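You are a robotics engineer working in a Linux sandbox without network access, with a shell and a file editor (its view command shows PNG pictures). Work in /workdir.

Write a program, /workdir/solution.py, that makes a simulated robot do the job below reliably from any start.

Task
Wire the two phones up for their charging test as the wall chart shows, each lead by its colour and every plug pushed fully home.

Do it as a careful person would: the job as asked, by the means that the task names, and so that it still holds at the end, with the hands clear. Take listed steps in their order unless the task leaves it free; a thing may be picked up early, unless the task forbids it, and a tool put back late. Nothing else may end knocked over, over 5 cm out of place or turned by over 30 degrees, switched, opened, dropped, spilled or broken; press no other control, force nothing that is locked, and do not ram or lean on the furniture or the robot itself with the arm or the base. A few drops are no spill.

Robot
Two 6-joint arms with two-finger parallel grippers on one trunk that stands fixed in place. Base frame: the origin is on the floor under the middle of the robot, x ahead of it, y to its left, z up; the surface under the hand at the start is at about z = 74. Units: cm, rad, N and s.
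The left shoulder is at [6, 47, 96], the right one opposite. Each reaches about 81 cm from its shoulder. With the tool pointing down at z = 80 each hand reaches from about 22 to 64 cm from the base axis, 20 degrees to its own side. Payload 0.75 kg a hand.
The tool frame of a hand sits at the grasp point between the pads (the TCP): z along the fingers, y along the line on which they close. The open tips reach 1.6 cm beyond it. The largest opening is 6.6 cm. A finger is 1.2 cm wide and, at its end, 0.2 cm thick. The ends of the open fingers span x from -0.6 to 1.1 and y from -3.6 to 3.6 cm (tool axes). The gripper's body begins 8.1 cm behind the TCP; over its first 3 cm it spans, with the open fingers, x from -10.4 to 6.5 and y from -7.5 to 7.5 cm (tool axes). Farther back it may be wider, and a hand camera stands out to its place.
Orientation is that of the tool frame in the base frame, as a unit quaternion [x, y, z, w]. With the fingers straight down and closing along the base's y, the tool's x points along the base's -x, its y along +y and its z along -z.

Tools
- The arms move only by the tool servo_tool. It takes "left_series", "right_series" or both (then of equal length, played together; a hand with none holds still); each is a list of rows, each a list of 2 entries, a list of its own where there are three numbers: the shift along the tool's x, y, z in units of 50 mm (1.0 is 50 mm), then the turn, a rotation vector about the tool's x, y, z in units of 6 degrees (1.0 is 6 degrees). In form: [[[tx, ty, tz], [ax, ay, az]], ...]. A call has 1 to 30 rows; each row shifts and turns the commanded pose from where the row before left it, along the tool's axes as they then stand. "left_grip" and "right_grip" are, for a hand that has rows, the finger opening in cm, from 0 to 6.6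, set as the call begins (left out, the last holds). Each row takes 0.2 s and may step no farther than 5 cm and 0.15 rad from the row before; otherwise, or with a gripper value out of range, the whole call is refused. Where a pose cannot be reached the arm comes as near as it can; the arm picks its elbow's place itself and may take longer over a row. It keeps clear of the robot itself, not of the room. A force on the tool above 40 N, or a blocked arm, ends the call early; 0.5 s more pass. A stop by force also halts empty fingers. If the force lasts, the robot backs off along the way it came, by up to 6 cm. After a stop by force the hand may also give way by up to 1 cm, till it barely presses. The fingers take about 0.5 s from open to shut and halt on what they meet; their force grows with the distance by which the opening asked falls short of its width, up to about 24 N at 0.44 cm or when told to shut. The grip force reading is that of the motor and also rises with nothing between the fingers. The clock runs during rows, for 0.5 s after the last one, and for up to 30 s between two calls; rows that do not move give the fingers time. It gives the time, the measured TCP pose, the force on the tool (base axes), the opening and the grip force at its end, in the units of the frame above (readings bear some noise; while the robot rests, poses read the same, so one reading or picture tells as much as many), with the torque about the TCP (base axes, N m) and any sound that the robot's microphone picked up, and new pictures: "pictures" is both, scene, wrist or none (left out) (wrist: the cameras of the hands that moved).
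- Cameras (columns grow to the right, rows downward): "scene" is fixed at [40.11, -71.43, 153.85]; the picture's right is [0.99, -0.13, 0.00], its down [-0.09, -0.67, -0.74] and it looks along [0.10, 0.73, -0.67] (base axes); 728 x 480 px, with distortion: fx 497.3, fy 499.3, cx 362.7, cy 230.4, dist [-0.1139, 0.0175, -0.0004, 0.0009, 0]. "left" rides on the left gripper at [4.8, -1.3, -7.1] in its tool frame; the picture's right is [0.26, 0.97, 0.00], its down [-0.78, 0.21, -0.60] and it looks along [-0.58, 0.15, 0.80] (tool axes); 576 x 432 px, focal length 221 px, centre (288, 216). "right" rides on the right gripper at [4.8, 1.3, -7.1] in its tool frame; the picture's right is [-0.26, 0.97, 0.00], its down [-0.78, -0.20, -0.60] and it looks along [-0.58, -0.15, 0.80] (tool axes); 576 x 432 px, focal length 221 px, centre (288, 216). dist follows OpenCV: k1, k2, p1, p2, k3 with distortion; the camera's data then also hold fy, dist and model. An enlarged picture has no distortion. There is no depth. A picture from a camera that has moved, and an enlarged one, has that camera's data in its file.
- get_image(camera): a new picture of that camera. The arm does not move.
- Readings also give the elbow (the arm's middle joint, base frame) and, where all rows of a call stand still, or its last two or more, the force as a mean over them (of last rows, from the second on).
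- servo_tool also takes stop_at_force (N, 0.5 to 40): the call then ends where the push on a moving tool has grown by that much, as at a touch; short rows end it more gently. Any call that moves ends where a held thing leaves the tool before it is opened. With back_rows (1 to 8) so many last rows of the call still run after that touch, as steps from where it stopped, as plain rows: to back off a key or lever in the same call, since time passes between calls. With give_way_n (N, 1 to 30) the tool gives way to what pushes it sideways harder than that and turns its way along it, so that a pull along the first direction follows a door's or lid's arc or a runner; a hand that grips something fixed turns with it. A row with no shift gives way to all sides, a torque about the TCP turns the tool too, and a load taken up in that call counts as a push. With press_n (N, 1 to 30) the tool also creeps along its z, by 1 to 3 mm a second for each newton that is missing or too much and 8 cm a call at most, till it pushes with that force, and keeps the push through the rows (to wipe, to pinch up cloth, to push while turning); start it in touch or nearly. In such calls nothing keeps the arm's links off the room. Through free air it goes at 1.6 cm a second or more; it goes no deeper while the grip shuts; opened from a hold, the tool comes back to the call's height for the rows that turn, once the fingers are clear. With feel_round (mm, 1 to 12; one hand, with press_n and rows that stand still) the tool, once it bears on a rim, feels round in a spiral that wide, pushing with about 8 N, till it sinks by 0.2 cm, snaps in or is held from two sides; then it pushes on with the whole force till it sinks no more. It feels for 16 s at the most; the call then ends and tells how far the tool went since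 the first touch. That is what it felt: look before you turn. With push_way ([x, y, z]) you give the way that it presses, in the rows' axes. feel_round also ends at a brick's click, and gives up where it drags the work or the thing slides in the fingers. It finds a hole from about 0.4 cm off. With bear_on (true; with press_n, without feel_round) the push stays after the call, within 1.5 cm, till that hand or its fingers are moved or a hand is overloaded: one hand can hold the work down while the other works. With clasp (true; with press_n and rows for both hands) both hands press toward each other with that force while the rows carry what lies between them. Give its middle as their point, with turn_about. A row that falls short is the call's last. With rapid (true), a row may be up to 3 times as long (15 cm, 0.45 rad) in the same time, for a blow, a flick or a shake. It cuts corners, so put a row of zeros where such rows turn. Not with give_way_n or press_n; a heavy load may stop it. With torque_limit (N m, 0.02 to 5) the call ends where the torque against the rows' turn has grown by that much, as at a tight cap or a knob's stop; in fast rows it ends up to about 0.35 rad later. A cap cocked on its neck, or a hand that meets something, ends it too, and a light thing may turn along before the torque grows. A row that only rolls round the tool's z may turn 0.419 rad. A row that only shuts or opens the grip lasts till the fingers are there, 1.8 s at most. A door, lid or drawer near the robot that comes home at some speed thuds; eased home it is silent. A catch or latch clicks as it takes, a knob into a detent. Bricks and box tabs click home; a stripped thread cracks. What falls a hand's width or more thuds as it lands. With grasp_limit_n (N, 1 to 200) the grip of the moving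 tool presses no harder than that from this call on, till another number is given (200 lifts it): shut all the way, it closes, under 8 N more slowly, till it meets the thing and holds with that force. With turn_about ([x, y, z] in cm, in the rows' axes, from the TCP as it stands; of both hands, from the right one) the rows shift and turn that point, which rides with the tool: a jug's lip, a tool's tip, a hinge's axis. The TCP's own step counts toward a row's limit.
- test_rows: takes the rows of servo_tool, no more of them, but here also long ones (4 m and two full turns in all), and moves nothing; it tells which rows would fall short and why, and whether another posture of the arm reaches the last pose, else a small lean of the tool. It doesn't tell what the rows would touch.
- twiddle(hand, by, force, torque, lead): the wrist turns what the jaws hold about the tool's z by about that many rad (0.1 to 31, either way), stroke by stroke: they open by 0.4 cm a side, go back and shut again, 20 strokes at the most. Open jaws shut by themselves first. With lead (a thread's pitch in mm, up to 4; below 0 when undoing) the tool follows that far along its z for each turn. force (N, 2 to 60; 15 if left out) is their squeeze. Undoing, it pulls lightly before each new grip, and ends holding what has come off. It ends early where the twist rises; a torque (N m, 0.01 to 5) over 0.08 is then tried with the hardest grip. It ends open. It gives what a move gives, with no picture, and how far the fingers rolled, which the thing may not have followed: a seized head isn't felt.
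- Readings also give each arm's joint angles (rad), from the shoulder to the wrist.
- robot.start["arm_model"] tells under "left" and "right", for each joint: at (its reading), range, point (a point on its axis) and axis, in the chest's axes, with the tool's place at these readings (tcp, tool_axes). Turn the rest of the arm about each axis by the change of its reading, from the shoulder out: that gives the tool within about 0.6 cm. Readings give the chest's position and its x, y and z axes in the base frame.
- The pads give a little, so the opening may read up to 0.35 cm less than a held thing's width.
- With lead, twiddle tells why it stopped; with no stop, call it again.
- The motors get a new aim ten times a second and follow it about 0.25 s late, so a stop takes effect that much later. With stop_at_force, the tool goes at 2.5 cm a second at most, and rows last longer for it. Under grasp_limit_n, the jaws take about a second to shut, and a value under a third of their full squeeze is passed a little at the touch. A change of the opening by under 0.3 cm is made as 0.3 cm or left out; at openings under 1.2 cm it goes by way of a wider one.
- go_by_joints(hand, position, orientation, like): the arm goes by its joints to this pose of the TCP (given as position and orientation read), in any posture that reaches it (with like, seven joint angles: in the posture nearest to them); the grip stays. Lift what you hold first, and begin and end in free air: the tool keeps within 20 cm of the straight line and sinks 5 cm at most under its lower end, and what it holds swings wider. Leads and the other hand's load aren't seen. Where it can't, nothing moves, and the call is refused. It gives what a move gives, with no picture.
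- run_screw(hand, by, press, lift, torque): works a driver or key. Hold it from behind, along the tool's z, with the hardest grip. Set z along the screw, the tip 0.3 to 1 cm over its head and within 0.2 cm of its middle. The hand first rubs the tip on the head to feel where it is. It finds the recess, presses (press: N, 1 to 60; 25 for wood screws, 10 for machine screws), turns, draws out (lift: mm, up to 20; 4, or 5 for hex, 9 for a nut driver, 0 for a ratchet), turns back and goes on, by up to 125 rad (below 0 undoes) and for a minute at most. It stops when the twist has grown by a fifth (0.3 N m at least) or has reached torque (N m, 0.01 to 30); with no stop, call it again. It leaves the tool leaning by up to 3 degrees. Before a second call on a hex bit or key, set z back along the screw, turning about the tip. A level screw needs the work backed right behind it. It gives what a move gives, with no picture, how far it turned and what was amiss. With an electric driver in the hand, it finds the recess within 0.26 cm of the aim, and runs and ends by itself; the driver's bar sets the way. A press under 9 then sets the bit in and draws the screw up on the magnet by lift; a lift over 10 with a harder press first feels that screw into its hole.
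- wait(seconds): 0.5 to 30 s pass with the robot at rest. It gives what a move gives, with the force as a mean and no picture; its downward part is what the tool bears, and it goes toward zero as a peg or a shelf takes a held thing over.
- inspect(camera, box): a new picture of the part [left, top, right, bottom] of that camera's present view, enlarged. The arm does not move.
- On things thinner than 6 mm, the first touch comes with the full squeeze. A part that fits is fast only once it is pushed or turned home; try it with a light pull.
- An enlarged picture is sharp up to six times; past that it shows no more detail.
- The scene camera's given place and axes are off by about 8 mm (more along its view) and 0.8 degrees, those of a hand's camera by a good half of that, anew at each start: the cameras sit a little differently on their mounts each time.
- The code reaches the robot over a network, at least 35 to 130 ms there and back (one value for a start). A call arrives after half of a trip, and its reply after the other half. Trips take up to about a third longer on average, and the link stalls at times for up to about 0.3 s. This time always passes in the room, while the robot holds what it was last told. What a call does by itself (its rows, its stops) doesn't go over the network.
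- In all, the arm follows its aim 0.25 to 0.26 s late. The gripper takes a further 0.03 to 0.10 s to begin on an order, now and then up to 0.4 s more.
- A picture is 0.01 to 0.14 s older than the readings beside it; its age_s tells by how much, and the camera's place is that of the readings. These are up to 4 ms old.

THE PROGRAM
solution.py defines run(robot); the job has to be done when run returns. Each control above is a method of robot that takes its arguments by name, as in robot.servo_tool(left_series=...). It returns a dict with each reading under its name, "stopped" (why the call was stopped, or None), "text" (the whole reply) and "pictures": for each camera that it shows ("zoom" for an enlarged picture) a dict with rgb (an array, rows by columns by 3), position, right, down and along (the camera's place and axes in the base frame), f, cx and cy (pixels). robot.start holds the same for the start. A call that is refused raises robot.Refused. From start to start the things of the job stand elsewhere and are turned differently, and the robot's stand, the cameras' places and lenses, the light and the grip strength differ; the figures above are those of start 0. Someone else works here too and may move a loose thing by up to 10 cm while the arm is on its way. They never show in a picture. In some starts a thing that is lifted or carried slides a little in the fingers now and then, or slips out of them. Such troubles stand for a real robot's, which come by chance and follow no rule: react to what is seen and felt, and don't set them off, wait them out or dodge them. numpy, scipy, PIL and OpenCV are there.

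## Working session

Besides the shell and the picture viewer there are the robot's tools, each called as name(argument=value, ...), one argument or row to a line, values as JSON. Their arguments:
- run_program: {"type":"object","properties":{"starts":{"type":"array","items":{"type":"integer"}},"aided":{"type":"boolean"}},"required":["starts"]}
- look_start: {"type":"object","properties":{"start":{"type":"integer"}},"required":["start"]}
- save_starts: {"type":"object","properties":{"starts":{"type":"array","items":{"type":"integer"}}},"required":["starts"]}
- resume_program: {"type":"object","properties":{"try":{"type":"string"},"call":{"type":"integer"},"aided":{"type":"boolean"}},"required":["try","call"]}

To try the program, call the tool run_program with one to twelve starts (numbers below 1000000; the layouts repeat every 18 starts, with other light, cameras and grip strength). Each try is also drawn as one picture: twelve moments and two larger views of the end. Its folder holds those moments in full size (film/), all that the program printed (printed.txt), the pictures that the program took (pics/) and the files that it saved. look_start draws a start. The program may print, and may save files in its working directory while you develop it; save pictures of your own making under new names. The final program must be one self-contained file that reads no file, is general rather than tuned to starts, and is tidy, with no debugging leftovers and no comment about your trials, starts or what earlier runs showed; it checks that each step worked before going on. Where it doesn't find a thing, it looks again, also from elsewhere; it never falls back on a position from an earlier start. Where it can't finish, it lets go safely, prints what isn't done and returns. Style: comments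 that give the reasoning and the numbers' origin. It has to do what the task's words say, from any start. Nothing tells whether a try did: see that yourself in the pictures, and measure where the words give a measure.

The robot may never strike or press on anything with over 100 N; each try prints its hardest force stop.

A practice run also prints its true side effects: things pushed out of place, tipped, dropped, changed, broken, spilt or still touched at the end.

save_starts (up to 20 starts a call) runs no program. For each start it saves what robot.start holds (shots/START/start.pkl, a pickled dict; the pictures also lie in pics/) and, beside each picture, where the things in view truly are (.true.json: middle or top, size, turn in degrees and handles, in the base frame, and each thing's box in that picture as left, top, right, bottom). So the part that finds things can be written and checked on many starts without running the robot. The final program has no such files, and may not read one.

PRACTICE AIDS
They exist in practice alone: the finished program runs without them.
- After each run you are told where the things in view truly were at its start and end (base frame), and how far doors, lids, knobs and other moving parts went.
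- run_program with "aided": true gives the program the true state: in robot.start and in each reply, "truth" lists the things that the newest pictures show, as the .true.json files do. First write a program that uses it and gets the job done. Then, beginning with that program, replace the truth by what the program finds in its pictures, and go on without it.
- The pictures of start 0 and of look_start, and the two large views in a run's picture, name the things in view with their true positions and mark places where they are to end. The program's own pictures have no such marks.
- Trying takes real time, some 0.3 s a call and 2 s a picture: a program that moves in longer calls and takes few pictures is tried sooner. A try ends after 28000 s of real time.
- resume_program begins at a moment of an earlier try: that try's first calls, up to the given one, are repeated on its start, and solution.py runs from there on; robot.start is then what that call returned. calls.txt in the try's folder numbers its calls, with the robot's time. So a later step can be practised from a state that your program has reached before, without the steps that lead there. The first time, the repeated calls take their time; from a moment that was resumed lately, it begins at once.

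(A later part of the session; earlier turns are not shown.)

```bash
cd /workdir && ls && wc -l src/*.py
```

```text
__pycache__
exp1.py
exp3.py
exp4.py
exp5.py
exp6.py
exp7.py
exp8.py
old
pics
runs
sets
shots
solution.py
src
start0
tools
view
    93 src/10_geom.py
   251 src/20_view.py
   189 src/30_shapes.py
   168 src/35_finding.py
   172 src/38_bench.py
   285 src/40_arm.py
   567 src/50_hand.py
   180 src/55_overview.py
   319 src/60_job.py
  2224 total
```

```bash
cd /workdir && cat src/55_overview.py src/60_job.py
```

```text
# ---------------------------------------------------------------------------
# The bench from above: which plug should go in next, and where one can wait.
# ---------------------------------------------------------------------------


def bow(first, second):
    """Points along a lead whose plugs are at these poses. The cord is stiff and takes a smooth bow."""
    tails = [carry(plug, (-3.5, 0, 0)) for plug in (first, second)]
    out = 0.6 * np.sqrt(max(CORD_LENGTH ** 2 - np.sum((tails[0] - tails[1]) ** 2), 100))
    t = np.linspace(0, 1, 40)[:, None]
    return ((1 - t) ** 3 * tails[0] + 3 * t * (1 - t) ** 2 * (tails[0] - out * first[:3, 0])
            + 3 * t ** 2 * (1 - t) * (tails[1] - out * second[:3, 0]) + t ** 3 * tails[1])


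def waist(plug):
    """Where the fingers take a plug."""
    return carry(plug, (-1.6, 0, 0))


class Overview:
    """The loose plugs as a hand sees them from above.

    The cord of a plug that is in hangs over the bench, and a finger that
    presses it down levers that plug loose. So no plug should be left to lie
    where another one's cord will hang. And a lead of the left wing must not
    get linked with one of the right: they are too short for that.
    """

    def __init__(self, hand, ends, y):
        """Look from over y, and from elsewhere while a plug of the hand's own wing is missing."""
        self.hand, self.ends = hand, ends
        loose = sorted((end for end in ends if not end.home), key=lambda end: end.socket()[1, 3])
        leads = {colour: [end for end in loose if end.colour == colour] for colour in {end.colour for end in loose}}
        found, sought, plans = {colour: [] for colour in leads}, sorted(leads), []
        for x, aside in ((39.5, 0), (46, 0), (32, 0), (42, -14), (42, 14)):
            if sought:
                plans.append(Plan(hand.look_down(x, y + aside * hand.sign)))
                for colour in sought:
                    self.seek(plans[-1], leads[colour], found[colour], y + aside * hand.sign)
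                sought = [colour for colour in sought
                          if leads[colour][0].wing == hand.sign and len(found[colour]) < len(leads[colour])]
        self.plan = plans[0]
        self.plugs = {}  # poses by end
        self.crowded = {}  # by end: is another cord in the fingers' way?
        for colour, lead in leads.items():
            for rank, end in enumerate(lead):
                fitting = [plug for plug in found[colour] if plug[0] is end.shape]
                fitting.sort(key=lambda plug: plug[1][1, 3])
                if fitting:
                    # Of two banana plugs the left one goes to the left socket, so the lead isn't twisted.
                    _, self.plugs[end], self.crowded[end] = (
                        fitting[rank] if len(fitting) == len(lead) == 2
                        else min(fitting, key=lambda plug: abs(plug[1][1, 3] - end.socket()[1, 3])))

    def seek(self, plan, lead, found, y):
        """Add to `found` this lead's loose plugs near y, each checked in a close view: (shape, pose, crowded)."""
        end = lead[0]
        solids = [(box_solid((-4.5, -1.6, -1.5), (0, 1.6, 1.5)), other.socket()) for other in self.ends if other.home]
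        solids += [(box_solid((-4.5, -1.0, -1.0), (1.0, 1.0, 1.0)), plug) for _, plug, _ in found]
        for device in self.hand.devices:
            depth, half, height = DEVICE_SIZES[device.name]
            solids.append((box_solid((-0.8, -half - 0.8, 0), (depth + 0.8, half + 0.8, height + 0.5)), device.pose))
        for middle in plan.plugs(end.colour, solids)[:4]:
            if abs(middle[1, 3] - y) < 30 and len(found) < len(lead):
                view = self.hand.look_at(carry(middle, spots((-3, 3), (-3, 3), 0)))
                rivals = {rival.shape: rival for rival in (end, end.partner)}
                fits = {shape: rival.fit_lying(view, middle) for shape, rival in rivals.items()}
                shape, fit = max(fits.items(), key=lambda item: item[1].share)
                keep(fit); note(self.hand, "loose", end.colour, shape.name, six(fit.pose), [round(f.share, 2) for f in fits.values()], fit.count, crowded(view, shape, fit.pose), overlaid(view, shape, fit.pose), filled(view, shape, fit.pose))  #dev
                if fit.share > 0.55 and fit.count > 45 and filled(view, shape, fit.pose):
                    lying = upright(*fit.pose[:2, 3], TABLE + shape.height / 2, heading(fit.pose))
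                    found.append((shape, lying, crowded(view, shape, fit.pose)))

    def course(self, end):
        """Points under this end's cord, once the plug is in."""
        far = self.plugs.get(end.partner, end.partner.socket())
        return np.vstack([carry(end.socket(), spots(-np.arange(13.0), 0, 0)), bow(end.socket(), far)])

    def beyond(self, end, y):
        """The loose plugs of the other wing that this end would be past, or abreast of, at y."""
        return [other for other, plug in self.plugs.items()
                if other.wing != end.wing and end.wing * (y - plug[1, 3]) < 1]

    def tangle(self):
        """Are the two wings' inner leads crossed, or hooked through each other? Gives (end, past), or None.

        That end's lead is on top at the foremost crossing, which is undone by
        lifting it back. Of a hook this leaves one crossing, and the plug then lies `past` the other one.
        """
        ys = {end: plug[1, 3] for end, plug in self.plugs.items()}
        pair = [min((end for end in ys if end.wing == wing), key=lambda end: wing * ys[end], default=None)
                for wing in (1, -1)]
        if None in pair:
            return None
        gap, moves = ys[pair[0]] - ys[pair[1]], pair[0].moves + pair[1].moves
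        # Leads whose plugs are 14 cm apart do not meet, as they are laid out.
        if moves > 1 or gap > (1 if moves or any(end.partner.home for end in pair) else 14):
            return None
        x, y, _ = (self.plugs[pair[0]] + self.plugs[pair[1]])[:3, 3] / 2
        self.hand.look_down(28, y)
        plan = Plan(self.hand.look_at(spots((x - 25, x + 2), (y - 10, y + 10), TABLE)))
        pieces = {end: plan.pieces(end.colour, other.colour, waist(self.plugs[end]))
                  for end, other in (pair, pair[::-1])}
        note(self.hand, "TANGLE", gap, list(pieces.values()))  #dev
        upper, lower = sorted(pair, key=pieces.get)
        if gap < 1:
            return upper, None
        return (upper, lower) if pieces[upper][0] > 1 else None

    def covered_by(self, end):
        """The plugs that have to make way for this end, unless moved twice already."""
        y = end.socket()[1, 3]

        def in_way(other, plug):
            if other.colour == end.colour:
                return other is not end and self.side(end) * (y - plug[1, 3]) < 2.5
            # The plug that is to go in next has to come over this lead's finished bow from outside.
            enclosed = other.after is end and end.partner.home and end.spans(plug)
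            return enclosed or other in self.beyond(end, y) or nearest(waist(plug), self.course(end)) < 3.0
        return [other for other, plug in self.plugs.items() if other.moves < 2 and in_way(other, plug)]

    def shuts_in(self, end):
        """Would this end close its bow round a loose plug whose socket is outside it, or leave no other choice?

        Carried out of the bow, that plug would drag it along and pull one of its ends out.
        """
        return any(end.spans(plug) and not end.spans(other.socket())
                   and (end.partner.home or other.partner.home and other.spans(end.socket()))
                   for other, plug in self.plugs.items() if other.colour != end.colour)

    def side(self, end):
        """1 if this end goes to the left of its partner, else -1."""
        return 1 if end.socket()[1, 3] > end.partner.socket()[1, 3] else -1

    def hemmed_in(self, end):
        """Should this plug first be moved from where it lies? After two moves only failed grips count."""
        return end.snagged or end.fumbles > 1 or self.crowded[end] and end.moves < 2

    def hindrance(self, end):
        """0 if this end can go in now. Worst of all is to carry it across its own lead."""
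        crossing = (end.partner in self.plugs
                    and self.side(end) * (end.socket()[1, 3] - self.plugs[end.partner][1, 3]) < 5)
        return 6 * crossing + 3.5 * self.shuts_in(end) + 2 * self.hemmed_in(end) + len(self.covered_by(end))

    def spots_for(self, end, pull, shunned=(), past=None):
        """Poses at which this end's plug can wait, the best first.

        They are bare all round, off the cords of the `shunned` ends, on its own wing (but beyond the end `past`)
        and near to where it lies; `pull` (0 to 1) says how far nearness to its socket counts instead.
        """
        plug, socket = self.plugs[end], end.socket()
        places = spots(np.arange(34, 50.0), np.arange(-42, 43.0), plug[2, 3])
        waists = places - (1.6, 0, 0)
        worth = np.min([self.plan.room(waists) - 1.2] + [self.plan.room(waists + (x, 0, 0)) for x in (-2.5, 3)], axis=0)
        worth = 2 * np.minimum(worth, 1.8)
        for device in self.hand.devices:
            # Close to a front the cords hang high, and a plug that is let go may creep forward by 3 cm.
            half = DEVICE_SIZES[device.name][1]
            worth += 0.6 * np.minimum(nearest(places, carry(device.pose, spots(0, np.arange(-half, half), 0))), 9)
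        for other in self.ends:
            limits = [self.plugs[other][1, 3]] if other in self.plugs else []
            if other.colour != end.colour and (other.home or other in (end.after, *shunned)):
                worth += np.minimum(nearest(waists, self.course(other)), 4.5)
                limits.append(other.socket()[1, 3])
            for y in limits if other.wing != end.wing else ():
                worth += (-4 if other is past else 2) * np.clip(end.wing * (places[:, 1] - y), -3, 3)
        # It keeps to its own side of its partner, and of the plug that goes in before it and that one's bow.
        worth += np.clip(self.side(end) * (places[:, 1] - end.partner.socket()[1, 3]), -6, 6)
        if end.partner in self.plugs:
            worth += np.clip(self.side(end) * (places[:, 1] - self.plugs[end.partner][1, 3]), -4, 4)
        if end.after in self.plugs:
            y = self.plugs[end.after][1, 3]
            worth += 2 * np.clip(np.sign(plug[1, 3] - y) * (places[:, 1] - y), -3, 3)
            if end.after.partner.home:
                worth += 2 * np.clip(self.side(end.after) * (places[:, 1] - end.after.socket()[1, 3]), -3, 3)
        worth -= (1 - 0.7 * pull) * np.linalg.norm(places - plug[:3, 3], axis=1) / 6
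        worth -= pull * np.abs(places[:, 1] - socket[1, 3]) / 12
        return [upright(*places[index], heading(socket)) for index in np.argsort(-worth)[:300:3]]


# ---------------------------------------------------------------------------
# The job.
# ---------------------------------------------------------------------------


def wall_chart(supply, meter, holder):
    """The leads' ends in pairs, each with its socket."""
    ends = [End("red", BANANA, meter, "PLUS"), End("red", BANANA, supply, "PLUS"),
            End("black", BANANA, supply, "MINUS"), End("black", BANANA, meter, "MINUS"),
            End("blue", WIDE, meter, "OUT B"), End("blue", SMALL, holder, "blue phone"),
            End("white", WIDE, meter, "OUT A"), End("white", SMALL, holder, "white phone")]
    for index, end in enumerate(ends):
        end.partner = ends[index ^ 1]
    # The two USB leads have to cross. In this order the white one stays on top, and they do not get linked.
    for earlier, later in ((4, 6), (6, 5), (5, 7)):
        ends[later].after = ends[earlier]
    return ends


def fit_offsets(hands, devices, sightings):
    """Set the joints' offsets and the devices' poses so that the sightings agree. Gives how far each still misses.

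    The joints read up to 6 degrees wrong, which puts the hand up to 4 cm off.
    But the devices stand still and level on the table, whichever hand sees
    them from wherever. A sighting is (hand, device, told pose, joint readings,
    device's pose in the tool's frame), and should be good to 0.2 cm and 0.7 degrees.
    """
    def misses(values):
        for hand, offsets in zip(hands, values[:12].reshape(2, 6)):
            hand.set_offsets(offsets)
        for device, (x, y, degrees) in zip(devices, values[12:].reshape(-1, 3)):
            device.pose = upright(x, y, TABLE, degrees)
        return np.array([twist(inverse(device.pose @ middle) @ told @ hand.chain.slant(angles) @ seen @ middle)
                         for hand, device, told, angles, seen in sightings]) / spread(0.2, 0.7)

    middle = shift(z=4)
    first = np.r_[np.zeros(12), np.ravel([(*device.pose[:2, 3], heading(device.pose)) for device in devices])]
    best = least_squares(lambda values: np.r_[values[:12] / np.radians(3), misses(values).ravel()], first,
                         loss="soft_l1", x_scale="jac").x
    return np.abs(misses(best)).max(1)


# The hand's (pitch, yaw, roll) in degrees for sighting the meter and its own device, spread over those of the work.
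METER_SIGHTS = ((48, -20, 0), (72, 0, 0), (58, 15, -25), (60, -25, 30))
OWN_SIGHTS = ((46, 0, 0), (64, -20, 20))
MOST_SETBACKS = 6


class Job:
    def __init__(self, robot):
        self.devices = supply, self.meter, holder = [Device(name) for name in ("supply", "meter", "holder")]
        self.ends = wall_chart(*self.devices)
        self.hands = left, right = [Hand(robot, side, self.devices) for side in ("left", "right")]
        left.twin, right.twin = right, left
        # Each hand watches over the leads between the meter and the device on its own side.
        self.own = {left: supply, right: holder}
        self.watcher = right  # the hand on whose side the work goes on
        self.calibrated = False
        self.end = None  # the end in hand

    def use(self, hand):
        """Only one arm moves about over the bench at a time."""
        hand.twin.park()
        hand.parked = False
        return hand

    def waiting(self):
        return [end for end in self.ends if not end.home and end.setbacks < MOST_SETBACKS]

    # -- Finding --------------------------------------------------------------

    def calibrate(self):
        """Find the devices and the arms' offsets, and once more if the sightings do not agree."""
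        for _ in range(2):
            sightings = []
            for hand in self.hands:
                self.use(hand).survey([self.meter, self.own[hand]])
                for device, sights in ((self.meter, METER_SIGHTS), (self.own[hand], OWN_SIGHTS)):
                    seen = [hand.sight(device, *angles) for angles in sights if device.sure]
                    sightings += [(hand, device, *sighting) for sighting in seen if sighting]
            self.survey()
            note_sightings(self, sightings)  #dev
            if all(sum(sighting[0] is hand for sighting in sightings) >= 3 for hand in self.hands):
                misses = fit_offsets(self.hands, self.devices, sightings)
                note(None, "CALIBRATED", misses, *(np.degrees(hand.chain.offsets) for hand in self.hands), *(six(d.pose) for d in self.devices))  #dev
                self.calibrated = np.percentile(misses, 80) < 3.5
                if self.calibrated:
                    return
        raise Setback("the devices cannot be made out well enough")

    def survey(self):
        """Find the devices that are in doubt. What the nearer hand cannot find, the other looks for."""
        for anything in (False, True):
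            for hand in (self.watcher, self.watcher.twin):
                missing = [device for device in self.devices
                           if not device.sure and (anything or device in (self.meter, self.own[hand]))]
                if missing:
                    self.use(hand).survey(missing)
        for device in self.devices:
            if device.pose is None:
                raise Setback(f"the {device.name} is not to be seen")
            device.level()
            device.sure = True

    # -- Choosing -------------------------------------------------------------

    def options(self, hand):
        """The ends on this hand's side that are due and whose plugs it sees: (hindrance, end, overview)."""
        waiting = self.waiting()
        ends = [end for end in waiting if end.wing == hand.sign and end.after not in waiting]
        if not ends:
            return []
        overview = Overview(self.use(hand), self.ends, (self.meter.pose + self.own[hand].pose)[1, 3] / 2)
        seen = [end for end in ends if end in overview.plugs]
        note(hand, "OPTIONS", [(e.colour, e.device.name, int(overview.hindrance(e))) for e in seen])  #dev
        for end in ends if not seen else ():
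            end.setbacks += 2
            end.trouble = "the plug is not to be seen"
            # It may have stayed in the socket's mouth at the last try. The check at the end will show that.
            end.home = end.hand is not None and end.setbacks < MOST_SETBACKS
        return [(overview.hindrance(end) + 0.6 * end.setbacks, end, overview) for end in seen]

    def ways(self, hand, end):
        """The ways in which this hand can put this end in, with the other one's help at the meter.

        Each is (merit, pitch, roll), the best first. Under 40 degrees of pitch
        the hand's camera would sweep the table.
        """
        ways, helper = [], hand.twin
        holds = helper.holds(self.meter) if end.device is self.meter else None
        for end.roll in (0, -15, 15, -30, 30) if end.shape.round else (0,):
            for pitch in range(40, 77, 6):
                merit = hand.putting_merit(end, pitch)
                if merit > 0 and holds:
                    hold_merit, _ = helper.best_hold(end, end.socket() @ end.grip(pitch), holds)
                    merit = np.sqrt(merit) * (0.1 + hold_merit)
                if merit > 0:
                    ways.append((merit, pitch, end.roll))
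        end.roll = 0
        return sorted(ways, reverse=True)

    def best_way(self, end, ways, plug):
        """Of both hands' ways, the best for a plug that lies at `plug`: (merit, hand, pitch, roll)."""
        best = (0.0, None, 0, 0)
        for hand in self.hands:
            takings = {}
            for merit, pitch, roll in ways[hand]:
                if merit > best[0]:
                    if pitch not in takings:
                        takings[pitch] = np.sqrt(max(0.0, hand.taking_merit(plug @ end.grip(pitch))))
                    if merit * takings[pitch] > best[0]:
                        best = (merit * takings[pitch], hand, pitch, roll)
        return best

    # -- Doing ----------------------------------------------------------------

    def seat(self, hand, end, push):
        """Run `push` on the held plug, with the other hand on the meter if it goes there, and let go."""
        end.hand, helper, hold = hand, hand.twin, None
        if end.device is self.meter:
            _, hold = helper.best_hold(end, end.socket() @ inverse(hand.held), helper.holds(self.meter))
        try:
            if hold is not None:
                helper.hold_down(hold)
            push(end)
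            end.home = True
        finally:
            hand.relax()
            if not end.home:
                hand.draw_out(end)
            if hold is not None:
                helper.release()
        hand.let_go(end)

    def plug_in(self, hand, end, overview):
        plug = overview.plugs[end]
        try:
            plug = self.use(hand).grasp(end, plug, end.pitch)
            hand.lift()
            hand.check_grip(end)
            hand.bring(end)
            self.seat(hand, end, hand.put_in)
        finally:
            if hand.held is not None:
                # A bare spot gives the next try a better start.
                hand.put_down(end, next((place for place in overview.spots_for(end, 0)
                                         if hand.taking_merit(place @ end.grip(end.pitch)) > 0.1), plug))

    def lay_aside(self, end, overview, places, will_do=lambda place: True):
        """Move a plug to the first of these places that will do, with whichever hand can."""
        self.end, plug = end, overview.plugs[end]
        end.moves += 1
        # Upright fingers have their whole ends at one height, which a high grip needs.
        high = overview.crowded[end] or end.snagged
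        pitches = (82, 72, 87, 64, 56, 48, 40) if high else (64, 56, 76, 85, 48, 40)
        grips = [(hand, pitch) for hand in (overview.hand, overview.hand.twin) for pitch in pitches
                 if end.fumbles < 2 and hand.taking_merit(plug @ end.grip(pitch)) > 0.05]
        for place in filter(will_do, places):
            for hand, pitch in grips:
                if hand.taking_merit(place @ end.grip(pitch)) > 0.1:
                    note(hand, "ASIDE", end, six(plug), six(place), pitch, high)  #dev
                    try:
                        self.use(hand).grasp(end, plug, pitch, high)
                        hand.lift(3.0 if high else 0.0)
                    finally:
                        if hand.held is not None:
                            hand.put_down(end, place)
                    return
        if grips:
            raise Setback("there is no place to lay the plug aside")
        end.fumbles = 0
        for grip in (shift(x=-behind) @ end.grip(pitch) for behind in (3, 5, 7) for pitch in (56, 72)):
            for hand in (overview.hand, overview.hand.twin):
                if hand.taking_merit(plug @ grip) > 0.05:
                    note(hand, "DRAW", end, six(plug), six(grip))  #dev
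                    return self.use(hand).draw_back(end, plug, grip)
        raise Setback("the plug cannot be reached")

    def connect(self, end, overview):
        """Put this end's plug in, or else clear the way for that."""
        self.end, covered, tangle = end, overview.covered_by(end), overview.tangle()
        if tangle:
            upper, past = tangle
            return self.lay_aside(upper, overview, overview.spots_for(upper, 0, past=past))
        if overview.hemmed_in(end):
            return self.lay_aside(end, overview, overview.spots_for(end, 0))
        if covered:
            return self.lay_aside(covered[0], overview, overview.spots_for(covered[0], 0, (end, end.partner)))
        ways = {hand: self.ways(hand, end) for hand in self.hands}
        ideal = max((way[0] for way in sum(ways.values(), [])), default=0)
        merit, hand, end.pitch, end.roll = self.best_way(end, ways, overview.plugs[end])
        note(overview.hand, "PLAN", end, merit, hand and hand.side, end.pitch, end.roll, ideal)  #dev
        # A way that is far worse than the ideal one is not worth the move that it saves.
        if merit > 0.4 * ideal / (1 + end.moves):
            return self.plug_in(hand, end, overview)
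        if not ideal or end.moves > 4:
            raise Setback("the socket cannot be reached with the plug")
        end.roll = 0

        def will_do(place):
            # Let go, the plug swings away from its partner by up to 40 degrees as the lead straightens.
            swung = place @ turn("z", 35 * overview.side(end))
            return all(self.best_way(end, ways, plug)[0] > 0.5 * ideal for plug in (place, swung))
        return self.lay_aside(end, overview, overview.spots_for(end, 1), will_do)

    def step(self):
        """Do the least hindered end, staying on one side of the bench while that goes well."""
        if not self.calibrated:
            self.calibrate()
        self.survey()
        options = []
        for hand in (self.watcher, self.watcher.twin):
            if not any(option[0] == 0 for option in options):
                options += self.options(hand)
        if options:
            _, end, overview = min(options, key=lambda option: option[0])
            self.watcher = overview.hand
            self.connect(end, overview)

    def check(self, end):
        """Look whether this plug is still home and square, and push it home again if it is not. True if it was."""
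        self.survey()
        self.end, hand = end, self.use(end.hand)
        depths = []
        for seen in (hand.see_seated(end, nearer) for nearer in (0, 3)):
            if seen is not None:
                # The depth is seen to 0.1 cm, and a cord's pull leans a USB plug that is home by some degrees.
                if seen[0, 3] > -0.15 and seen[0, 0] > np.cos(np.radians(9)):
                    return True
                depths.append(seen[0, 3])
        end.trouble = "it has come loose"
        end.setbacks += 1
        if depths:
            hand.grasp_at_socket(end, np.mean(depths))
        end.home = False
        try:
            if depths:
                self.seat(hand, end, hand.put_back_in)
        finally:
            if hand.held is not None:
                hand.put_down(end, end.device.pose @ shift(-8, end.place[1, 3], end.shape.height / 2))
        return False

    def attempt(self, action, *arguments):
        """Run one step. After a setback the devices are sought anew, as one of them may have been moved."""
        self.end = None
        try:
            return action(*arguments)
        except Setback as setback:
            note(self.hands[0], "SETBACK", self.end, setback)  #dev
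            for end in [self.end] if self.end else self.waiting():
                end.setbacks += 1
                end.trouble = str(setback)
            for device in self.devices:
                device.sure = False
            return False

    def do(self):
        for _ in range(4):
            while self.waiting():
                self.attempt(self.step)
            seated = sorted((end for end in self.ends if end.home),
                            key=lambda end: (end.hand.parked, end.socket()[1, 3]))
            doubtful = [end for end in seated if not self.attempt(self.check, end)]
            if not doubtful:
                break
        for hand in self.hands:
            self.attempt(hand.park)
        for end in self.ends:
            if not end.home or end in doubtful:
                print(f"Not done: {end}: {end.trouble}.")


def run(robot):
    robot = Log(robot)  #dev
    Job(robot).do()
    finish(robot)  #dev
```

```bash
cd /workdir && cat src/35_finding.py src/38_bench.py
```

```text
# ---------------------------------------------------------------------------
# Finding things roughly, by their colours.
# ---------------------------------------------------------------------------


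def ramp(values, zero, one):
    return np.clip((values - zero) / (one - zero), 0, 1).astype(np.float32)


def colour_maps(view):
    """How surely each pixel has each colour, from 0 to 1.

    Colours are taken relative to the green mat, which cancels the camera's
    cast and exposure. In logs of r / g and b / g, greys lie 0.25 and 0.15
    above the mat; white is 0.5 lighter than it and black 0.6 darker.
    """
    logs = np.log(cv2.GaussianBlur(view.rgb, (0, 0), 0.6) + 4.0)
    redness, blueness, light = logs[..., 0] - logs[..., 1], logs[..., 2] - logs[..., 1], logs[..., 1]
    mat = (redness < -0.03) & (blueness < 0.0) & (redness + blueness < -0.25) & (light > np.log(40))
    if mat.sum() > 200:
        redness, blueness, light = (plane - np.median(plane[mat]) for plane in (redness, blueness, light))
        # Sunlight falls on parts of the mat, so lightness is taken against the mat close by.
        light = light - cv2.blur(light * mat, (41, 41)) / (cv2.blur(mat.astype(np.float32), (41, 41)) + 0.2)
    red = ramp(redness, 0.55, 0.9) * ramp(blueness, -0.5, -0.2)
    blue = ramp(blueness - 0.5 * redness, 0.25, 0.6) * ramp(light, -1.3, -0.9)
    yellow = ramp(blueness, -0.3, -0.6) * ramp(redness, 0.15, 0.3)
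    plain = (1 - red) * (1 - blue) * (1 - yellow)
    grey = plain * ramp(redness + blueness, 0.12, 0.26)
    return {"red": red, "blue": blue, "yellow": yellow, "mat": plain - grey,
            "white": grey * ramp(light, -0.2, 0.05), "black": grey * ramp(light, -0.1, -0.35)}


def open_view(view):
    """1 where the picture is not taken up by the fingers, else 0."""
    columns, rows = np.meshgrid(*(np.arange(1.5, size, 4) for size in view.size))
    points = view.eye + 40.0 * unit(view.rays(np.c_[columns.ravel(), rows.ravel()]))
    free = ~view.behind_fingers(points, 0.1).reshape(rows.shape)
    return cv2.resize(free.astype(np.float32), tuple(int(size) for size in view.size))


# Places on and before each device, with the colour that shows there.
DEVICE_COLOURS = {
    "meter": [("yellow", spots(0, np.linspace(-9, 9, 8), (1.3, 2.5))),
              ("yellow", spots((0.5, 6, 12), (-9, 0, 9), 9.6)),
              ("black", spots(0, (-7, -4.3, -1.5, 1.5, 4.3, 7), 7.34)),
              ("mat", spots((-2.5, -1), np.linspace(-11, 11, 8), 0))],
    "supply": [("white", spots(0, (-5.2, 0, 5.2), (1.4, 2.6, 4.5, 7.3))),
               ("black", spots(0, (-4.2, -1.4, 1.4, 4.2), (9.8, 12.3))),
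               ("red", spots(0, (-3.5, -2.5), (3.7, 4.3))),
               ("mat", spots((-2.5, -1), np.linspace(-7, 7, 6), 0))],
    "holder": [("white", spots(0, (2.5, 3.5, 4.5, 6.5, 7.5, 8.5), (3.8, 4.4))),
               ("blue", spots(0, (-2.5, -3.5, -4.5, -6.5, -7.5, -8.5), (3.8, 4.4))),
               ("black", spots((2.5, 5), (-7.5, -5.5, -3.5, 3.5, 5.5, 7.5), 4.7)),
               ("mat", spots((-2.5, -1), np.linspace(-10, 10, 6), 0))],
}


def rough_device(view, name):
    """The device's likeliest place on the bench, trying all to a centimetre and 5 degrees."""
    colours, free = colour_maps(view), open_view(view)
    places = spots(np.arange(36, 72.0), np.arange(-52, 52.0), TABLE)[:, None]
    best, found = -1.0, None
    for degrees in range(-40, 41, 5):
        score = 0.0
        for colour, points in DEVICE_COLOURS[name]:
            pixels = view.pixels(places + carry(turn("z", degrees), points))
            # A hidden spot speaks neither for nor against.
            seen = sample(free, pixels) * view.inside(pixels, 0)
            score = score + np.mean(seen * sample(colours[colour], pixels) + 0.25 * (1 - seen), axis=1)
        if score.max() > best:
            best, found = score.max(), upright(*places[score.argmax(), 0], degrees)
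    return found


def plug_stencil(degrees, cell):
    """Weights that answer to a plug seen from above: body and cord, and nothing round its nose."""
    steps = np.arange(-24, 25) * cell
    x, y = np.meshgrid(steps, steps, indexing="ij")
    along, across, _ = np.moveaxis(carry(turn("z", -degrees), np.dstack([x, y, 0 * x])), -1, 0)
    across = np.abs(across)
    parts = ((0.75, (np.abs(along) < 1.15) & (across < 0.52)),
             (0.25, (along < -1.5) & (along > -3.2) & (across < 0.2)),
             (-0.35, (along > 2.0) & (along < 3.4) & (across < 0.9)),
             (-0.35, (np.abs(along) < 1.5) & (across > 1.4) & (across < 1.9)),
             (-0.3, (along < -2.2) & (along > -3.2) & (across > 0.7) & (across < 1.3)))
    return sum(weight * part / part.sum() for weight, part in parts).astype(np.float32)


class Plan:
    """A whole picture's colours, redrawn as a plan of the bench."""

    CELL = 0.15

    def __init__(self, view):
        self.view = view
        self.points = np.stack(np.meshgrid(np.arange(16, 68, self.CELL), np.arange(-58, 58, self.CELL),
                                           [TABLE + 0.5], indexing="ij"), -1)[:, :, 0]
        pixels = view.pixels(self.points)
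        seen = sample(open_view(view), pixels) * view.inside(pixels, 0)
        self.colours = {name: (sample(plane, pixels) * seen).astype(np.float32)
                        for name, plane in colour_maps(view).items()}

    def plugs(self, colour, solids):
        """Poses (of the body's middle) where a loose plug of that colour may lie, likeliest first.

        `solids` are (face planes, pose) of known things: what shows there is no loose plug.
        """
        headings = np.arange(-180, 180, 10)
        answers = np.array([cv2.filter2D(self.colours[colour], -1, plug_stencil(degrees, self.CELL))
                            for degrees in headings])
        score = answers.max(0) * ramp(cv2.blur(self.colours["mat"], (35, 35)), 0.15, 0.45)
        peaks = (score >= cv2.dilate(score, np.ones((13, 13)))) & (score > (0.5 if colour == "black" else 0.62))
        found = []
        for i, j in sorted(np.argwhere(peaks), key=lambda peak: -score[tuple(peak)]):
            if not any(self.view.behind(self.points[i, j][None], solid, where)[0] for solid, where in solids):
                found.append(upright(*self.points[i, j], headings[answers[:, i, j].argmax()]))
        return found

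    def pieces(self, colour, other, plug):
        """A cord shows cut where another lies on it. Gives the count of this colour's pieces that touch the other's,
        and the x to which the piece at the point `plug` reaches back."""
        own, beside = ((self.colours[name] > 0.5).astype(np.uint8) for name in (colour, other))
        if not own.any():
            return 0, np.inf
        _, labels, sizes, _ = cv2.connectedComponentsWithStats(own)
        touching = np.unique(labels[own * cv2.dilate(beside, np.ones((7, 7))) > 0])
        first = labels[own > 0][nearest(self.points[own > 0], plug[None]).argmin()]
        return np.sum(sizes[touching, cv2.CC_STAT_AREA] * self.CELL ** 2 > 0.5), self.points[labels == first, 0].min()

    def room(self, points):
        """For each point, how far (cm) the mat is seen to be bare all round it."""
        bare = (cv2.blur(self.colours["mat"], (3, 3)) > 0.6).astype(np.uint8)
        cells = (points[None, :, 1::-1] - self.points[0, 0, 1::-1]) / self.CELL
        return sample(cv2.distanceTransform(bare, cv2.DIST_L2, 5), cells)[0] * self.CELL


def top_pixels(view, shape, where):
    """Pixels spread over the top of a plug's body, as far as it shows."""
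    points = carry(where, spots(np.linspace(0.25 - shape.length, -0.3, 12), np.linspace(-0.3, 0.3, 7) * shape.width,
                                shape.height / 2))
    points = points[~view.behind_fingers(points, 0.05) & ~view.behind(points, shape.solids["sleeve"], where, 0.05)]
    return view.pixels(points)[None]


def filled(view, shape, where):
    """Is there a body within this outline? Two cords side by side have the same edges, but the mat between them."""
    pixels = top_pixels(view, shape, where)
    return pixels.size > 0 and sample(colour_maps(view)["mat"], pixels).mean() < 0.5


def crowded(view, shape, where):
    """Does another cord lie where the fingers would come down beside this plug, or on it?"""
    asides = np.linspace(0.25, 0.95, 5) + shape.width / 2
    points = carry(where, spots(np.linspace(-0.4 - shape.length, -0.2, 16), np.r_[asides, -asides], 0))
    points = points[~view.behind(points, shape.solids["body"], where, 0.15) & ~view.behind_fingers(points)]
    bare = sample(colour_maps(view)["mat"], view.pixels(points)[None]) > 0.4 if len(points) else True
    return np.mean(bare) < 0.95 or overlaid(view, shape, where)


def overlaid(view, shape, where):
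    """Does a cord lie across the plug? Its top is of one colour; light and shade vary that by 0.2 (logs) at most."""
    pixels = top_pixels(view, shape, where)
    if pixels.shape[1] < 20:
        return False
    logs = np.log(sample(cv2.GaussianBlur(view.rgb, (0, 0), 2), pixels)[0] + 12)
    logs -= np.median(logs, axis=0)
    return np.percentile(np.abs(logs - 0.75 * logs.mean(1, keepdims=True)).max(1), 85) > 0.36


# ---------------------------------------------------------------------------
# The devices and the leads' ends.
# ---------------------------------------------------------------------------


class Setback(Exception):
    """A step did not work; the text says which."""


class Miss(Setback):
    """One try at a socket did not work; another can be made with the same grip."""


class Device:
    """A device, with the pose at which it was last seen."""

    def __init__(self, name):
        self.name, self.pose = name, None
        self.sure = False  # it has been seen since anything last went amiss
        self.ends = []

    def level(self):
        self.pose = upright(*self.pose[:2, 3], TABLE, heading(self.pose))

    def edges(self, *plugs):
        """Gives outline_of(view, pose): what the fingers, its own plugs and these (shape, pose) do not hide."""
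        plugs += tuple((end.shape, end.socket()) for end in self.ends if end.home)

        def outline_of(view, where):
            outline = DEVICE_OUTLINES[self.name]
            points = carry(where, outline.points)
            # A printed stroke has to be three pixels wide to show two edges.
            hidden = (outline.parts == "print") & (view.f / np.linalg.norm(points - view.eye, axis=1) < 22)
            hidden |= view.behind_fingers(points, 0.04)
            for shape, place in plugs:
                for solid in (*shape.solids.values(), shape.cord()):
                    hidden |= view.behind(points, solid, place, 0.08)
            return outline[~hidden]
        return outline_of

    def spot(self, view):
        """Seek the device all over a whole picture. True if it is found."""
        edges = self.edges()
        # The supply's front is narrow, so its colours tell little of how it is turned.
        guesses = turned(rough_device(view, self.name), *((6, 4) if self.name == "supply" else (4, 3)))
        # The distance is the least sure, so the fit is begun from several.
        starts = [slide_outline(view, edges, guesses, 2.1, 0.3, [depth]) for depth in (0, -1.5, 1.5, -3, 3, 4.5)]
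        fit = max((fit_outline(view, edges, start, spread(1.5, (4, 4, 5)), 0.5) for start in starts),
                  key=lambda fit: fit.share)
        keep(fit); note(None, "spot", self.name, six(fit.pose), fit.share, fit.count)  #dev
        found = fit.share > 0.58 and fit.count > 65
        if found:
            self.pose, self.sure = fit.pose, True
        return found

    def renew(self, view, reach, *plugs):
        """Measure the pose anew in a close view; it is known to `reach` cm. True if the view shows enough for that."""
        edges = self.edges(*plugs)
        trust = spread(reach, (0.3 + reach / 3, 0.3 + reach / 3, 0.5 + 1.5 * reach))

        def search(span):
            guesses = turned(self.pose, 3, span > 1.5)
            start = slide_outline(view, edges, guesses, span, span / 10, np.linspace(-span, span, 5))
            return fit_outline(view, edges, self.pose, trust, max(0.15, span / 4), start=start)
        near, far = search(reach / 3), search(reach)
        # Where little of it shows, a wide search can take one line for another, so it has to do clearly better.
        fit = far if far.share > near.share + 0.04 else near
        keep(fit); self.fit = (round(fit.share, 2), fit.count)  #dev
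        if fit.share > 0.55 and fit.count >= 8:
            self.pose = fit.pose
            return True
        if fit.in_view > 30 or reach > 1.5:
            note(None, "socket lost", fit.share, fit.count)  #dev
            raise Setback("the device is not where it was")
        return False


class End:
    """One end of a lead, and the socket that the wall chart gives it."""

    def __init__(self, colour, shape, device, label):
        self.colour, self.shape, self.device, self.label = colour, shape, device, label
        device.ends.append(self)
        self.place = shift(0, *SOCKETS[device.name][label])
        self.partner = None  # the lead's other end
        self.after = None  # an end that has to go in before this one
        self.wing = 1 if shape is BANANA else -1  # its lead hangs to the left of the meter's middle, or to the right
        self.roll = 0  # degrees: a round pin goes in at any roll, which frees the hand to lean sideways
        self.hand, self.pitch = None, None  # how it was put in
        self.home = False
        self.snagged = False  # the last grip on it caught another cord as well
        self.fumbles = 0  # grips in a row that did not take
        self.moves, self.setbacks = 0, 0
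        self.trouble = "it was not tried"

    def __str__(self):
        return f"{self.colour} {self.shape.name} plug into {self.device.name} {self.label}"

    def socket(self):
        """The plug's pose when it is home."""
        return self.device.pose @ self.place @ turn("x", self.roll)

    def spans(self, where):
        """Is this pose, from left to right, between the lead's two sockets?"""
        return (where - self.socket())[1, 3] * (where - self.partner.socket())[1, 3] < 0

    def front(self):
        """The part of the device's front round the socket."""
        return carry(self.device.pose @ self.place, spots(0, (-8, 8), (-3.8, 3.0)))

    def outline(self, view, where):
        """The plug's edges that can be seen past the fingers."""
        outline = self.shape.outline(view, where, PLUG_WEIGHTS[self.colour])
        points = carry(where, outline.points)
        # A black plug has no edge to show where a black finger is behind it.
        return outline[~(view.over_fingers(points) if self.colour == "black" else view.behind_fingers(points, 0.03))]

    def outline_at_socket(self, view, where):
        """Without the shoulder, which is lost against a socket of the plug's own colour."""
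        outline = self.outline(view, where)
        return outline if self.shape is WIDE else outline[outline.points[:, 0] < -0.5]

    def starts(self, view, guesses, reach):
        """Poses to fit the plug from: the likeliest guess, and where sliding the guesses by up to `reach` cm leads."""
        yield guesses[0]
        for choice in (guesses[:1], guesses):
            for outline_of in (self.outline, lambda *where: self.outline(*where) + self.shape.rim):
                # A glossy top can be lighter or darker than what is behind it, so edges of any kind count.
                yield slide_outline(view, outline_of, choice, reach, reach / 12, (-0.4, 0, 0.4), any_colour=True)

    def coloured_starts(self, view, groups, reach):
        """The starts for each group of guesses, less those that lie on a plug of another colour."""
        colours = colour_maps(view)
        spine = spots(np.linspace(-1.6 - self.shape.length, -0.3, 24), (-0.1, 0, 0.1), 0)
        for start in itertools.chain(*(self.starts(view, group, reach) for group in groups)):
            pixels = view.pixels(carry(start, spine))[None]
            shares = {colour: sample(colours[colour], pixels).mean() for colour in PLUG_WEIGHTS}
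            # Gloss or a cord across it can hide the colour of two thirds of a plug, and deep shade all of it.
            if shares[self.colour] > 0.2 or max(shares.values()) < 0.4:
                yield start
        painted = view.painted(colours[self.colour], PLUG_WEIGHTS[self.colour])
        yield slide_outline(painted, self.outline, groups[0], reach, 0.12)

    def right_way_round(self, view, fit):
        """This fit of the lying plug, or the one turned end for end if that is the likelier.

        The body looks the same from both ends, and a bright tip can pass for the sleeve. But only the sleeve has a cord.
        """
        tint, tail = colour_maps(view)[self.colour] * open_view(view), shift(x=-self.shape.length - self.shape.SLEEVE)
        cords = carry_all(np.array(turned(tail, 5, 6)), spots(-np.linspace(0.3, 1.3, 8), 0, 0))

        def merit(fit):
            pixels = view.pixels(carry(fit.pose, cords))
            return fit.share + 0.3 * np.mean(sample(tint, pixels) * view.inside(pixels), axis=1).max()
        reverse = fit.pose @ shift(x=-self.shape.length) @ turn("z", 180)
        return max(fit, fit_outline(view, self.outline, reverse, spread(0.7, (3, 3, 8)), 0.3), key=merit)

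    def fit_lying(self, view, middle):
        """Fit the plug from the rough pose of its body's middle, whose heading may be the reverse one."""
        ways = [[guess @ shift(x=self.shape.length / 2) for guess in turned(middle @ turn("z", degrees), 7, 3)]
                for degrees in (0, 180)]
        starts = (slide_outline(view, self.outline, guesses, reach, reach / 10, (-1, 0, 1))
                  for reach in (0.7, 1.5) for guesses in ways)
        return self.right_way_round(view, best_fit(view, self.outline, starts, spread(0.7, (3, 3, 8)), 0.3))

    def grip(self, pitch):
        """The tool's pose in the plug's frame: finger ends level with its underside, well behind the shoulder."""
        axes = hand_axes(pitch)
        corner = np.array([0.85 - self.shape.length, 0, -self.shape.height / 2])
        return pose(corner - carry(axes, FINGER_NEAR), axes[:3, :3])
```

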